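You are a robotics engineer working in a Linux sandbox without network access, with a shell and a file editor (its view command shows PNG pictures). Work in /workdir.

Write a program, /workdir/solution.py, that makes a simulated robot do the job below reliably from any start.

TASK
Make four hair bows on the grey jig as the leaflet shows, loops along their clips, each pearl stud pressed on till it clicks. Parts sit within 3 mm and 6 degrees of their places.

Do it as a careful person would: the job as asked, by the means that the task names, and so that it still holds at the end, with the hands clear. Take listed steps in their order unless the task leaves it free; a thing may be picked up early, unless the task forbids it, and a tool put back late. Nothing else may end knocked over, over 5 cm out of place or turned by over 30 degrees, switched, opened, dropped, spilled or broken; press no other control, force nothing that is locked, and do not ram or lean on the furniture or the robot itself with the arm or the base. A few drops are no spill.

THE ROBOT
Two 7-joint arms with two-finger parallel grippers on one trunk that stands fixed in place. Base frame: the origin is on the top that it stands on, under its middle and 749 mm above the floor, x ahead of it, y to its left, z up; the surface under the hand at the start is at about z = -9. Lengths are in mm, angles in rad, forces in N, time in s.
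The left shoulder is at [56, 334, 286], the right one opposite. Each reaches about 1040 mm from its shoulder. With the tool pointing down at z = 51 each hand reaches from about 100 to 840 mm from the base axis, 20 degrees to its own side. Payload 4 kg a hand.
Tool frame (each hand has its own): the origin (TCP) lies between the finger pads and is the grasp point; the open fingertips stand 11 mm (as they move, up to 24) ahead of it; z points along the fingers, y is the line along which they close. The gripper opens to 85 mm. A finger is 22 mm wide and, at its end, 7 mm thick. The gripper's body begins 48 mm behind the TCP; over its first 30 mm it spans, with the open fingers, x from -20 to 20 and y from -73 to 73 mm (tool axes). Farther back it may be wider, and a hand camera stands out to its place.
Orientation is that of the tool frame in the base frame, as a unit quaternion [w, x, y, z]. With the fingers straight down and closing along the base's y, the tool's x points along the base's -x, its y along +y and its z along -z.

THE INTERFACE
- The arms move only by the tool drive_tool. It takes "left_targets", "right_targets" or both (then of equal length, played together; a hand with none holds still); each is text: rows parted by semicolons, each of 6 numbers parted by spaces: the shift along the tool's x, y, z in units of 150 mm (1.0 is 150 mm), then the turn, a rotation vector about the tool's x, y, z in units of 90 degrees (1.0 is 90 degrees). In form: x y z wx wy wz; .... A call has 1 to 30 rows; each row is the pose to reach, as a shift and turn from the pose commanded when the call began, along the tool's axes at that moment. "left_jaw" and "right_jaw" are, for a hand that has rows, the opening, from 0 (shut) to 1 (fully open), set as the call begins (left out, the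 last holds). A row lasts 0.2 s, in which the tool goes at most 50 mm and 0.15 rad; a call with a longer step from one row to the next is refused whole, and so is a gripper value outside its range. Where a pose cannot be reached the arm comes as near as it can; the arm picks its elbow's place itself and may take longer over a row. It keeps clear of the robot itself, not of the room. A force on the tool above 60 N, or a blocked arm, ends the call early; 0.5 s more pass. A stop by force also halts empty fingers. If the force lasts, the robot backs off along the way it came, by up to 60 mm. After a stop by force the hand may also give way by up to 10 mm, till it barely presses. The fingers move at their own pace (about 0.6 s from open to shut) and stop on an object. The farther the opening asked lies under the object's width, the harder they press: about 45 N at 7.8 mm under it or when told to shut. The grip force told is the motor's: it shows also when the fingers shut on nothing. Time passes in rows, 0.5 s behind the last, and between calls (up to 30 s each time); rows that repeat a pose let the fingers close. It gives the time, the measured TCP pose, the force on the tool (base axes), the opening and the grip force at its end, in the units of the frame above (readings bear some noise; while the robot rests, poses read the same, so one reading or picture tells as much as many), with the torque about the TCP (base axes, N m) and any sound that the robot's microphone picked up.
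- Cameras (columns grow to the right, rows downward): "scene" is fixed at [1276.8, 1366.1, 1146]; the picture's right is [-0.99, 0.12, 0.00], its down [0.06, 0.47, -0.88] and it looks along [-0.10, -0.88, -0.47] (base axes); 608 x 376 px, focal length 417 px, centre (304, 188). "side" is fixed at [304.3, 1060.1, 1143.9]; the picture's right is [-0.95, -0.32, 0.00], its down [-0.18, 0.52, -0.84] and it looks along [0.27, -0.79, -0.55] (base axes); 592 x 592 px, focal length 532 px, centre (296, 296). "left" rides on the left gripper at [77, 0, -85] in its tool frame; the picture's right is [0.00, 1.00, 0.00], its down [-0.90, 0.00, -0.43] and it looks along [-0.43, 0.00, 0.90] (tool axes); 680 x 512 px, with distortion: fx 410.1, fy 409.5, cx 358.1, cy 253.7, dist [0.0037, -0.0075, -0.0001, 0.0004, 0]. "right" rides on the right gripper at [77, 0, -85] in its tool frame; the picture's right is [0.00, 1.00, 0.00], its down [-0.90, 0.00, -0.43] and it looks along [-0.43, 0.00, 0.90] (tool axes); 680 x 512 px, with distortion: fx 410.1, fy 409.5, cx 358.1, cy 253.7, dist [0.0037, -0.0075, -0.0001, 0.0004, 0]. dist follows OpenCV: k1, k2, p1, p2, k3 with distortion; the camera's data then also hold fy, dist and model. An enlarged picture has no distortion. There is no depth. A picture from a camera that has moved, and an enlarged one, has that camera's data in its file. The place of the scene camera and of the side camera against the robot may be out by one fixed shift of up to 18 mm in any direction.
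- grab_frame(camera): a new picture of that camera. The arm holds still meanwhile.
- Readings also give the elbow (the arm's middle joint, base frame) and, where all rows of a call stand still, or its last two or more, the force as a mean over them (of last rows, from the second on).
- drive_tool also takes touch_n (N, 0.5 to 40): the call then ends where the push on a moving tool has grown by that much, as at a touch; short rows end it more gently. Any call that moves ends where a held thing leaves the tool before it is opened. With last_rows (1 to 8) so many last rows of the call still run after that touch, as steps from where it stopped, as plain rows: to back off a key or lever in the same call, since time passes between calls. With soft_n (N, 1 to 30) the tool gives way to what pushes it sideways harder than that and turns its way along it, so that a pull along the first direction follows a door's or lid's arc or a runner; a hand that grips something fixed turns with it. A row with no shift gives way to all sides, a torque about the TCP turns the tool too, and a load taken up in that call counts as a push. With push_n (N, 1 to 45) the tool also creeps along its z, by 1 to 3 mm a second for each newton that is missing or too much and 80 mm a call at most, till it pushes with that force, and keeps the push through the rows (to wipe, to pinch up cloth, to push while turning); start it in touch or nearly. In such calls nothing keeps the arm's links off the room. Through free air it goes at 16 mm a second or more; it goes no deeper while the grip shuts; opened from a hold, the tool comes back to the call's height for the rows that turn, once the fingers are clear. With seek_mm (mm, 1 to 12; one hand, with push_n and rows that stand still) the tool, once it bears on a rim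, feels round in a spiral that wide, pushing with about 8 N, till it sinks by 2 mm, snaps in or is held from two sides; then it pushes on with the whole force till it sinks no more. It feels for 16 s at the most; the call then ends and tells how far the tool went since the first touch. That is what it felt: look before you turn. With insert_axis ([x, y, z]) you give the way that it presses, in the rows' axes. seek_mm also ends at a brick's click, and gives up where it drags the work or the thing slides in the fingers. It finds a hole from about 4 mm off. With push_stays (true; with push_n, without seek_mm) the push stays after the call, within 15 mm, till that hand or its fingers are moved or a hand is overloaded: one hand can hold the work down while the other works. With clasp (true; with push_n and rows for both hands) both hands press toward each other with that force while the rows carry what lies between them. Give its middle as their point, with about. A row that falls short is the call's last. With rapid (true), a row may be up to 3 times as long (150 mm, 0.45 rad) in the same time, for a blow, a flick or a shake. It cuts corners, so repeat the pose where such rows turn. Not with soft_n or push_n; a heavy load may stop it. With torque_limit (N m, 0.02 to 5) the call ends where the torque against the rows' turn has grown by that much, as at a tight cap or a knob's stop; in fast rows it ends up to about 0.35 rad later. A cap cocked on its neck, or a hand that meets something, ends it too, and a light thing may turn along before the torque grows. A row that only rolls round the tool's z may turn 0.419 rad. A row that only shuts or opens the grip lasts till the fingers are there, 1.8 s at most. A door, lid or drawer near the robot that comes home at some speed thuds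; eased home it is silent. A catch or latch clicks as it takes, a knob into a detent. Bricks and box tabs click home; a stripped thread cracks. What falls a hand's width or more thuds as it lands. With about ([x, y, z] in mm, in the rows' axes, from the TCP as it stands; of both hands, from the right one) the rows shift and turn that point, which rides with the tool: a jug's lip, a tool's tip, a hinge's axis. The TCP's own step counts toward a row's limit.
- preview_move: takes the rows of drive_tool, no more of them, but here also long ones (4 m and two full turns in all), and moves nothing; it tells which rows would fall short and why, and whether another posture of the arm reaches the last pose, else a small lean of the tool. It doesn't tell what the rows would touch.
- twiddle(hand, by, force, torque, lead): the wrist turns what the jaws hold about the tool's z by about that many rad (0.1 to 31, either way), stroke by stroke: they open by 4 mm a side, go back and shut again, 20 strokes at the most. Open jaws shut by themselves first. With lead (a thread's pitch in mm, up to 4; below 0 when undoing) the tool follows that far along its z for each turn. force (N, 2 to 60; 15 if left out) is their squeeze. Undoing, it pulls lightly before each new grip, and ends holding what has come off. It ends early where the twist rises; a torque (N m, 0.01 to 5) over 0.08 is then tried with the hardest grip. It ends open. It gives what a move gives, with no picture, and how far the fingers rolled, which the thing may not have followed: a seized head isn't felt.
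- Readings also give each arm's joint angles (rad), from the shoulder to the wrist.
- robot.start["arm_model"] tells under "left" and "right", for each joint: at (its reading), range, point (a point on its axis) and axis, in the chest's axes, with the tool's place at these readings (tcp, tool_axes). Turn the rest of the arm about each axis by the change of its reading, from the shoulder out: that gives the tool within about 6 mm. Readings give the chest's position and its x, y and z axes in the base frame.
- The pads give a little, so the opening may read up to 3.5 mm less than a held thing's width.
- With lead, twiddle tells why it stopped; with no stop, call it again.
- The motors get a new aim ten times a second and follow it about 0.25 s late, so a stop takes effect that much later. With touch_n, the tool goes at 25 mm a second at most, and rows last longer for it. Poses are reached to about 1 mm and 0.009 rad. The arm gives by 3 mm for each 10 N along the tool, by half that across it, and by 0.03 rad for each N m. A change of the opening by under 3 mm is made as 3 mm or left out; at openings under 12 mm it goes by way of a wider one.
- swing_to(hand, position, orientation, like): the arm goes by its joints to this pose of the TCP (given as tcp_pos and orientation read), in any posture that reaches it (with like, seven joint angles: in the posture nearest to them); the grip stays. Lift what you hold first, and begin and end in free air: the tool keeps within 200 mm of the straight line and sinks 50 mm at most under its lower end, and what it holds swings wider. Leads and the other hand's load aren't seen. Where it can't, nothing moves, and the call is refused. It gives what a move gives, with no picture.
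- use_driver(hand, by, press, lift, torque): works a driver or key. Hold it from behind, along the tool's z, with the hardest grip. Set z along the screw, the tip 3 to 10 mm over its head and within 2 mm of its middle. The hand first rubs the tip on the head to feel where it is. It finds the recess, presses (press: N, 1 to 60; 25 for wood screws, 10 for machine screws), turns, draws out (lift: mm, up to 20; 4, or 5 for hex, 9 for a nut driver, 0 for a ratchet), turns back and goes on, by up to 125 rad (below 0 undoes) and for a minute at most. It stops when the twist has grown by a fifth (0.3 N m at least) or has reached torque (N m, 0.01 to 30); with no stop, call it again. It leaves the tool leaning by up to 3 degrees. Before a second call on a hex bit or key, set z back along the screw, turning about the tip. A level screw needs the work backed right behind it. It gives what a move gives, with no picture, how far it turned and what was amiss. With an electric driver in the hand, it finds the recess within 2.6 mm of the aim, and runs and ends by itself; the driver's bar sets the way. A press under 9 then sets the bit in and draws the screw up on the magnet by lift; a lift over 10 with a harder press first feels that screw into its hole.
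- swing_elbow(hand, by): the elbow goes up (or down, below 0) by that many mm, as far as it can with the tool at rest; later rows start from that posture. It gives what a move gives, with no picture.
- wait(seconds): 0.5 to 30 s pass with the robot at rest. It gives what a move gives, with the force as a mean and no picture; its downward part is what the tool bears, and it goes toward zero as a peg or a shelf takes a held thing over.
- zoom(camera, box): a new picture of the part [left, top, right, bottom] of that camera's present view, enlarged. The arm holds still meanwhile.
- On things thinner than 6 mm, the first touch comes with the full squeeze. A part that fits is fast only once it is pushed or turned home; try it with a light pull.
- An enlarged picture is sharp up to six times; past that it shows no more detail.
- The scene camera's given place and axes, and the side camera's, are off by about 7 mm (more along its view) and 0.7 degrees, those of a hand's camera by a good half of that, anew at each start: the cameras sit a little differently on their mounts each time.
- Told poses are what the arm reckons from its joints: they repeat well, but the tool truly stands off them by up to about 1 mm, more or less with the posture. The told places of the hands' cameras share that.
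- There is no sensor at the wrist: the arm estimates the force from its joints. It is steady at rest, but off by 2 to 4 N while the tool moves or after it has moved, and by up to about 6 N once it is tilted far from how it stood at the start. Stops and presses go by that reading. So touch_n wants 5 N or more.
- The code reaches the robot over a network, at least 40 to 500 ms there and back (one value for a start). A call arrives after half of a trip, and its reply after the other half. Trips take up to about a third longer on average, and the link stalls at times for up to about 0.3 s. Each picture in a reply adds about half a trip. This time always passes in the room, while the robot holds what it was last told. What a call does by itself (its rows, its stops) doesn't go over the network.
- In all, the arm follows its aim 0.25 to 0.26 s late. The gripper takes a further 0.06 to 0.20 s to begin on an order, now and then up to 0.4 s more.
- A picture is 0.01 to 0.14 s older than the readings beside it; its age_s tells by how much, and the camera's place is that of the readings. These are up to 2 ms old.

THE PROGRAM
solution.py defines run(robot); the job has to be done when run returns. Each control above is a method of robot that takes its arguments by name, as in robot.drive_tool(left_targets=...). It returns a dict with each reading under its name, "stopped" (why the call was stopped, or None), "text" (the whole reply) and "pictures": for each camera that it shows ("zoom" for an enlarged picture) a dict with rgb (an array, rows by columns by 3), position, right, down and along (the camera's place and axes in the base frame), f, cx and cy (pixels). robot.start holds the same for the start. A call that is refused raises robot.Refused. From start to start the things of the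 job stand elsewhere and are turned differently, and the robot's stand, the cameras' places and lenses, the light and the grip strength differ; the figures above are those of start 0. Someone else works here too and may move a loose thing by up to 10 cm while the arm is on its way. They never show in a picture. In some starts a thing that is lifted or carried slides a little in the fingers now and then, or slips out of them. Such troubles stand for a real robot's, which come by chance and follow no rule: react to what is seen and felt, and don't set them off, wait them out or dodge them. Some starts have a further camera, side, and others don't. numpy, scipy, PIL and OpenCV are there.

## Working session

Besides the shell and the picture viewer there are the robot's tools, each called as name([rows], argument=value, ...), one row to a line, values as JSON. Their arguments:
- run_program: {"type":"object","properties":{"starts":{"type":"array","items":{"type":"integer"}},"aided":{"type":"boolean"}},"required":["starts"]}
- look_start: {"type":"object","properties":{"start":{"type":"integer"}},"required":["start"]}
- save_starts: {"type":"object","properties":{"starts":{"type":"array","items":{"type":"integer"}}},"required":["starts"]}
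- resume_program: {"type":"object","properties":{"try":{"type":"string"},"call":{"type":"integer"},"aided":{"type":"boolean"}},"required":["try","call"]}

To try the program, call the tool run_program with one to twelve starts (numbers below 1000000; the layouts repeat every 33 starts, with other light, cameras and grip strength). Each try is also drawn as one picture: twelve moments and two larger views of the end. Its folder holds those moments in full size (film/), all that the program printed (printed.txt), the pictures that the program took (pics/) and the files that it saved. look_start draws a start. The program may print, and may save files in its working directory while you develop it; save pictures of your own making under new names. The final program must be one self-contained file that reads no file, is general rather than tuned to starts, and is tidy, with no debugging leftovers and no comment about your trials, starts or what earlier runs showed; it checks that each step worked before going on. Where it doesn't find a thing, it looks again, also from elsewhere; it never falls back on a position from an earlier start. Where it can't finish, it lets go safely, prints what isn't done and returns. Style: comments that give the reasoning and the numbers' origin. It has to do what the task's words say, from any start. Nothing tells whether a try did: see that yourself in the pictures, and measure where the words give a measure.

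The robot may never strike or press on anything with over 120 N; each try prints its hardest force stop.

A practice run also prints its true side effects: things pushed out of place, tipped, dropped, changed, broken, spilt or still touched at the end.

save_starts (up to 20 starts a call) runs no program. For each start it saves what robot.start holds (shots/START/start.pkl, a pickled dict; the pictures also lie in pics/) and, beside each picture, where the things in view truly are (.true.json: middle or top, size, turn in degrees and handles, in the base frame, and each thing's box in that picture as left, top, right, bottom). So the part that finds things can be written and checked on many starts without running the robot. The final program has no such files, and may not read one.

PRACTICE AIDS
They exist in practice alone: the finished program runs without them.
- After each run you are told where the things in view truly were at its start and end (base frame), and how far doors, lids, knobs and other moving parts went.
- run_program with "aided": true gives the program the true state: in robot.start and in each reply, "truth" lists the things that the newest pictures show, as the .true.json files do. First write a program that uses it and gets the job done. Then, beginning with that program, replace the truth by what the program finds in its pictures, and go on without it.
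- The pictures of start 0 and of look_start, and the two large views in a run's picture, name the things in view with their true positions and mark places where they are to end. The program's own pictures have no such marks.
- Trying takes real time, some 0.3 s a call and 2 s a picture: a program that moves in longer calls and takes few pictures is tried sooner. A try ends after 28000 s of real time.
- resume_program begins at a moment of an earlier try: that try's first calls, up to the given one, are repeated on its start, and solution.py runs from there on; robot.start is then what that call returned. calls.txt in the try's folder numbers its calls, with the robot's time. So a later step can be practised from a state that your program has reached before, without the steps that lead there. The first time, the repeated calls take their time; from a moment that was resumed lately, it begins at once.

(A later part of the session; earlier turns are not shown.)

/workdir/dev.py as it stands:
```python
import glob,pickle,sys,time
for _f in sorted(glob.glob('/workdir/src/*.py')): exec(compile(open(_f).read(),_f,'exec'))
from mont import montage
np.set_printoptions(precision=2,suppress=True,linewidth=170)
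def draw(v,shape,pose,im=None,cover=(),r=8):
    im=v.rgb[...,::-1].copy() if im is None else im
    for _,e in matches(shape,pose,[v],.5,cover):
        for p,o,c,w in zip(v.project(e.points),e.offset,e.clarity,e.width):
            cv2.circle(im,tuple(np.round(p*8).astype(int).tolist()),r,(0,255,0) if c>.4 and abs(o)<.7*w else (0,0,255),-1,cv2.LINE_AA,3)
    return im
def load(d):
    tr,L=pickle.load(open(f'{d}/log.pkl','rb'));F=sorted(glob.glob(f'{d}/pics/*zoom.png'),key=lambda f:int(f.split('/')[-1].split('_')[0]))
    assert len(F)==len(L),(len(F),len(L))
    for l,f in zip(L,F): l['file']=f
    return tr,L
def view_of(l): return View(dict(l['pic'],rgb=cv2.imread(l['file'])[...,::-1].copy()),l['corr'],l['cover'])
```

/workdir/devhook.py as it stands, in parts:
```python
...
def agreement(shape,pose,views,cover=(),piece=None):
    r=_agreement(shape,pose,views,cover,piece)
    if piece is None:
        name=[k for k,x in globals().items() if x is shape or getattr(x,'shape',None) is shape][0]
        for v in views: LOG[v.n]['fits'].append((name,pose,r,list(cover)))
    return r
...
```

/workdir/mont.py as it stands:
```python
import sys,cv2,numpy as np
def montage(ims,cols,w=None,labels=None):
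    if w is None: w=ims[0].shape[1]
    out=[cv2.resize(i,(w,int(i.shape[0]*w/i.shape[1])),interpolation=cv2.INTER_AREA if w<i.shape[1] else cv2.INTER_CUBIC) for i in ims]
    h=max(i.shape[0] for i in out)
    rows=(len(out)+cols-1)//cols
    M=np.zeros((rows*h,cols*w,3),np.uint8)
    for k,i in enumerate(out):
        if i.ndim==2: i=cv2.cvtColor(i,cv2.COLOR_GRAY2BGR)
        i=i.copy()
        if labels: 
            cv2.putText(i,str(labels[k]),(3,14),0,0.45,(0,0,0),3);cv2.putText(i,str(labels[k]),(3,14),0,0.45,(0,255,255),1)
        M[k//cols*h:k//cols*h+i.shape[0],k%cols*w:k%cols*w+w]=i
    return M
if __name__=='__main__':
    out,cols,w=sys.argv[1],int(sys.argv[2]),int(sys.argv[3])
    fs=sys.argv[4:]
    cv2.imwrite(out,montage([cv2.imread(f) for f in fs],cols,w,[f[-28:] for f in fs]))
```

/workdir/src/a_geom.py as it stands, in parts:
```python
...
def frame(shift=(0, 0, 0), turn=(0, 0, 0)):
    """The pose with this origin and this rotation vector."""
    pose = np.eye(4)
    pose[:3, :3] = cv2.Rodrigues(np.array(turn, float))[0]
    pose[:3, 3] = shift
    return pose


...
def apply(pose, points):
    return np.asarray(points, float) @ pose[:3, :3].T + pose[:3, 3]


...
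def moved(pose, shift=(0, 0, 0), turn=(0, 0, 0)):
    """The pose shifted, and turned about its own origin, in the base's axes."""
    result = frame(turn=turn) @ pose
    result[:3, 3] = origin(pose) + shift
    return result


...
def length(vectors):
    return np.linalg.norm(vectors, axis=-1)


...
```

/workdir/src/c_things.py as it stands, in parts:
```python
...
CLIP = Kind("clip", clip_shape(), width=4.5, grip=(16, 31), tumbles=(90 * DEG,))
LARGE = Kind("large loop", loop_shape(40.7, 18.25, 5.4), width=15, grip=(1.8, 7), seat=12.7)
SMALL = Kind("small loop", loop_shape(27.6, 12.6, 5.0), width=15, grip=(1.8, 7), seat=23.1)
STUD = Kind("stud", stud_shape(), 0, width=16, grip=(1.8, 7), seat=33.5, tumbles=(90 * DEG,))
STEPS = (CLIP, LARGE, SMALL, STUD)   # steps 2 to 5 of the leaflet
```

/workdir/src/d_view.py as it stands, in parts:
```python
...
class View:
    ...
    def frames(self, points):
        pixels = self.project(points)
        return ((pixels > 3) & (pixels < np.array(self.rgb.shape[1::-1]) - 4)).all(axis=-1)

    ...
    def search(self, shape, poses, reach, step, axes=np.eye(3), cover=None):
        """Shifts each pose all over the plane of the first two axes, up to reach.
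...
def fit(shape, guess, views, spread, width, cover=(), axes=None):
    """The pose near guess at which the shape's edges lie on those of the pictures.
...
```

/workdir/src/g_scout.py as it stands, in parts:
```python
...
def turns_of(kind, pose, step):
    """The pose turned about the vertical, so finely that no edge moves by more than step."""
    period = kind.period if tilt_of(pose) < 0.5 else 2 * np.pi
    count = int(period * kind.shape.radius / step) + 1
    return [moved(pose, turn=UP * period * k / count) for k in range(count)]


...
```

View /workdir/tmp/m.png

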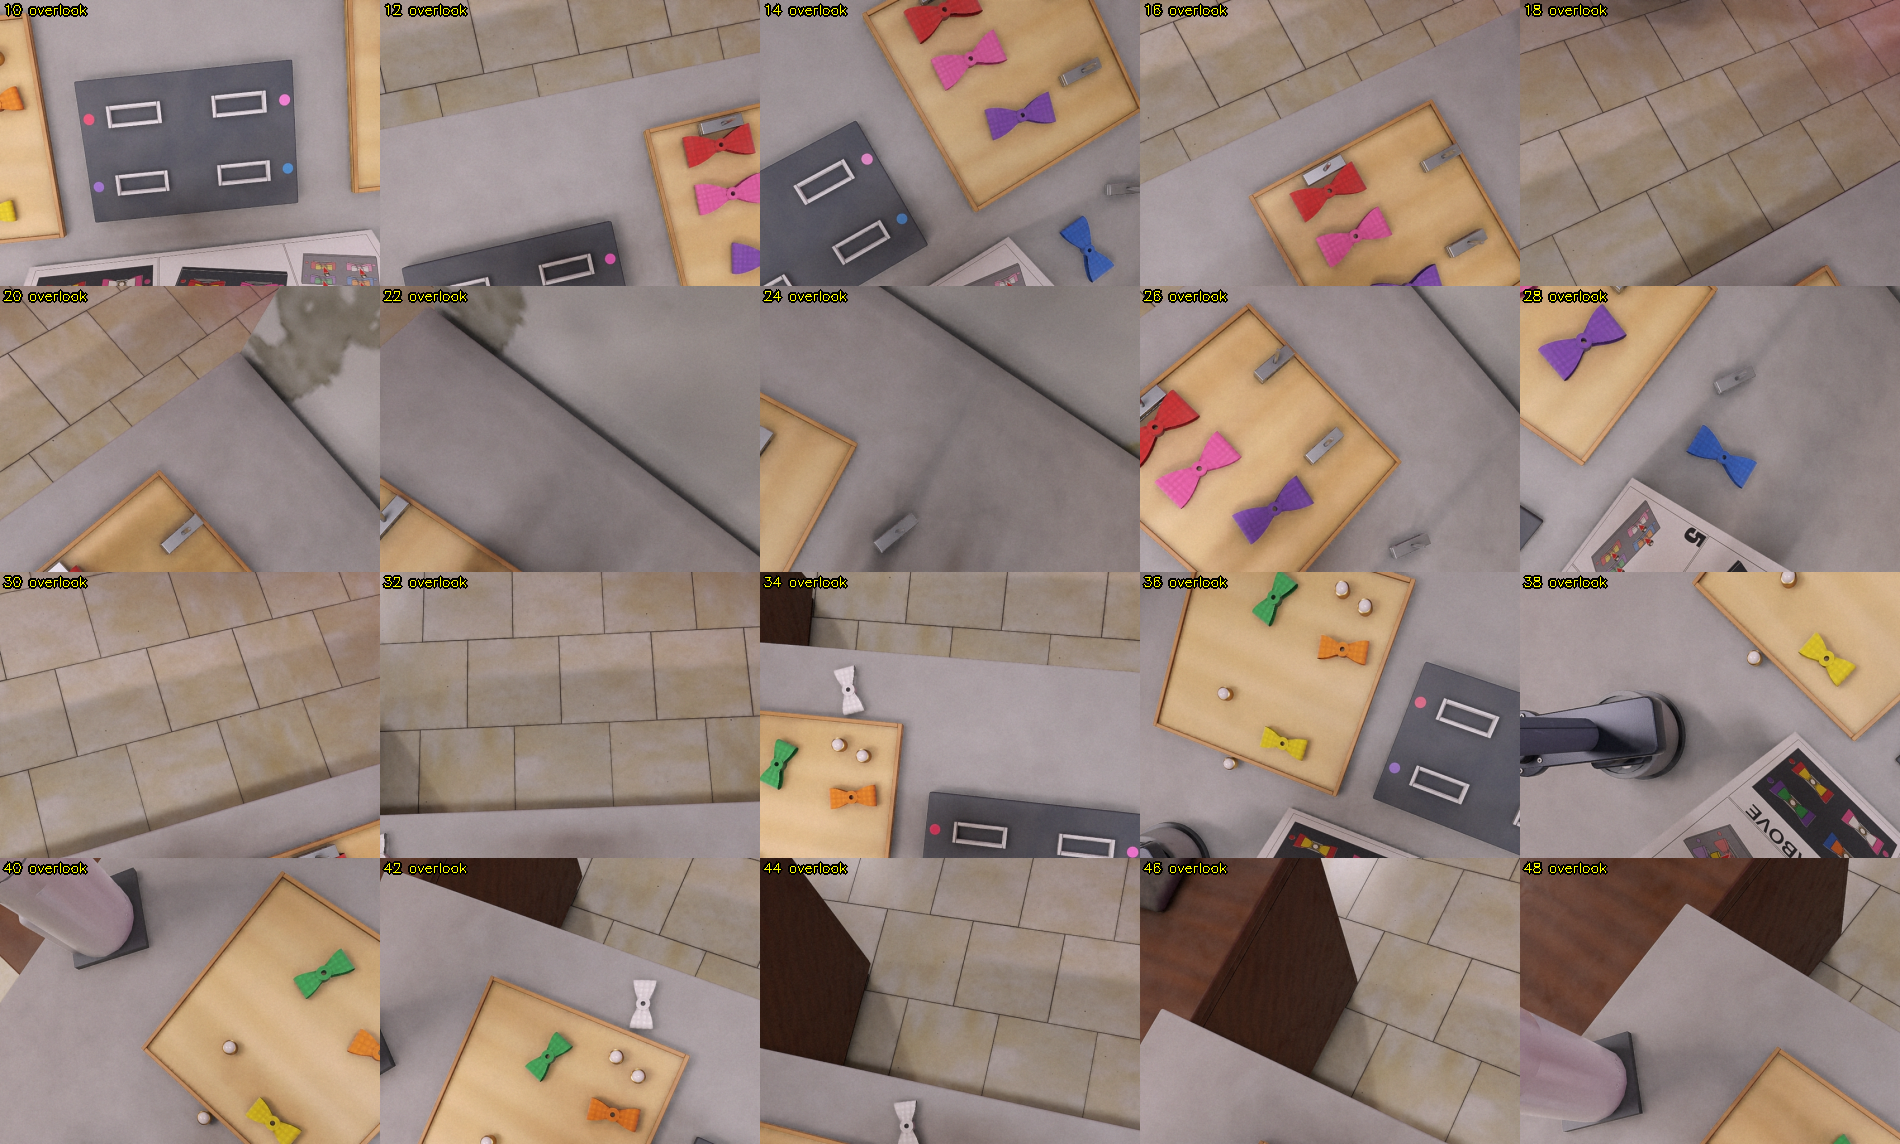

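```bash
cd /workdir && cat > t2.py <<'E'
from dev import *
NAME={'bow clip':CLIP,'large ribbon loop':LARGE,'small ribbon loop':SMALL,'pearl stud':STUD}
def rests(kind,point):
    for a in (0,*kind.tumbles):
        p=frame(turn=(a,0,0));c=apply(p,kind.shape.corners);m=apply(p,kind.shape.middle)
        yield moved(p,point-(0,0,c[:,2].min() if a else 0))
R={}
for d in sys.argv[1:]:
    tr,L=load(d);t0=time.time()
    J=tr[0];z=J['foot_top_z'][0]
    for n,l in enumerate(L):
        if l['tag']!='overlook':continue
        v=view_of(l);T=l['truth']
        for kind in STEPS:
          for k,rest in enumerate(rests(kind,np.r_[l['point'][:2],z+5])):
            for sc,g in itertools.islice(v.search(kind.shape,turns_of(kind,rest,2.5),220,2),8):
                if sc<.35:break
                p=fit(kind.shape,g,[v],(5,5,5,.01,.01,.1 if kind.period or k else 1e-3),2.0);a=agreement(kind.shape,p,[v])
                m=apply(p,kind.shape.middle);t=min(T,key=lambda t:length(np.array(t['centre'])[:2]-m[:2])) if T else None
                dd=length(np.array(t['centre'])[:2]-m[:2]) if t else 99
                ok=dd<7 and NAME.get(t['name']) is kind and (t['tilt']>45)==(k>0)
                if not v.frames(apply(p,kind.shape.corners)).all():continue
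                R.setdefault((kind.name,k,'T' if ok else 'near' if dd<40 else 'F'),[]).append((round(a,2),round(sc,2),round(agreement(kind.shape,p,[v],piece=0),2),d[14:],n,t['name'][:7] if dd<40 else ''))
    print(d,time.time()-t0)
for k in sorted(R):
    x=sorted(R[k],reverse=k[2]!='T');print(k,len(x),' | '.join(' '.join(map(str,y)) for y in x[:5]),'  search',(min if k[2]=='T' else max)(y[1] for y in x))
E
python3 t2.py runs/009_start*
```

```text
runs/009_start12 92.06133079528809
runs/009_start19 84.80915760993958
runs/009_start3 84.49302268028259
runs/009_start48 68.29394817352295
('clip', 0, 'F') 446 0.72 0.71 0.0 3 14  | 0.72 0.64 0.01 19 12  | 0.71 0.7 0.04 48 10  | 0.71 0.7 0.0 3 10  | 0.71 0.65 0.01 12 36    search 0.8
('clip', 0, 'T') 30 0.47 0.73 0.12 19 14 bow cli | 0.48 0.53 0.27 12 16 bow cli | 0.48 0.61 0.09 48 14 bow cli | 0.52 0.63 0.12 48 20 bow cli | 0.52 0.72 0.63 48 24 bow cli   search 0.53
('clip', 0, 'near') 52 0.59 0.54 0.02 3 26 bow cli | 0.53 0.57 0.15 12 12 bow cli | 0.52 0.57 0.08 48 18 bow cli | 0.52 0.53 0.01 19 40 pearl s | 0.51 0.64 0.12 12 16 bow cli   search 0.64
('clip', 1, 'F') 226 0.49 0.45 0.01 12 38  | 0.48 0.52 0.33 12 28  | 0.48 0.47 0.11 19 16  | 0.47 0.47 0.15 19 16  | 0.46 0.58 0.25 19 38    search 0.58
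('clip', 1, 'T') 1 0.54 0.59 0.56 19 16 bow cli   search 0.59
('clip', 1, 'near') 81 0.51 0.44 0.0 19 16 bow cli | 0.49 0.47 0.0 3 18 bow cli | 0.49 0.46 0.0 12 20 bow cli | 0.48 0.52 0.0 3 18 bow cli | 0.48 0.47 0.0 3 18 bow cli   search 0.52
('large loop', 0, 'F') 57 0.27 0.38 0.07 19 40  | 0.25 0.4 0.13 19 38  | 0.24 0.42 0.25 19 12  | 0.24 0.36 0.15 48 40  | 0.23 0.39 0.16 19 16    search 0.42
('large loop', 0, 'T') 38 0.66 0.74 0.45 12 14 large r | 0.7 0.57 0.37 48 14 large r | 0.72 0.67 0.34 48 24 large r | 0.73 0.57 0.49 48 26 large r | 0.75 0.67 0.42 3 18 large r   search 0.57
('large loop', 0, 'near') 20 0.29 0.37 0.56 12 38 small r | 0.28 0.42 0.57 19 40 small r | 0.27 0.41 0.53 19 36 small r | 0.27 0.41 0.5 19 36 small r | 0.27 0.39 0.52 12 36 small r   search 0.42
('small loop', 0, 'F') 121 0.39 0.64 0.32 19 10  | 0.39 0.51 0.27 3 10  | 0.38 0.59 0.3 19 10  | 0.37 0.63 0.25 19 10  | 0.37 0.57 0.28 19 12    search 0.65
('small loop', 0, 'T') 44 0.57 0.73 0.41 12 34 small r | 0.58 0.58 0.49 3 32 small r | 0.62 0.72 0.48 12 34 small r | 0.63 0.56 0.47 48 30 small r | 0.64 0.52 0.57 3 46 small r   search 0.5
('small loop', 0, 'near') 64 0.37 0.5 0.45 3 14 large r | 0.37 0.42 0.51 12 28 large r | 0.36 0.54 0.46 19 14 large r | 0.36 0.45 0.5 12 14 large r | 0.35 0.52 0.4 19 14 large r   search 0.55
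('stud', 0, 'F') 208 0.67 0.89 0.63 48 42  | 0.67 0.84 0.65 19 42  | 0.66 0.91 0.61 12 36  | 0.65 0.91 0.62 12 40  | 0.64 0.92 0.61 48 30    search 0.92
('stud', 0, 'T') 37 0.39 0.75 0.39 48 32 pearl s | 0.46 0.8 0.46 19 42 pearl s | 0.49 0.75 0.47 3 36 pearl s | 0.5 0.81 0.46 48 30 pearl s | 0.5 0.86 0.45 48 28 pearl s   search 0.64
('stud', 0, 'near') 107 0.35 0.41 0.38 19 14 bow cli | 0.34 0.43 0.36 12 12 bow cli | 0.34 0.41 0.34 19 18 large r | 0.32 0.5 0.25 19 40 small r | 0.31 0.46 0.28 12 40 small r   search 0.54
('stud', 1, 'F') 355 0.52 0.68 0.59 19 38  | 0.52 0.66 0.52 12 38  | 0.51 0.74 0.44 19 38  | 0.51 0.61 0.52 12 38  | 0.49 0.63 0.59 19 12    search 0.74
('stud', 1, 'near') 156 0.41 0.57 0.47 3 36 pearl s | 0.41 0.49 0.49 19 18 bow cli | 0.4 0.49 0.33 3 38 pearl s | 0.39 0.54 0.48 19 16 bow cli | 0.39 0.54 0.43 19 36 pearl s   search 0.61
```

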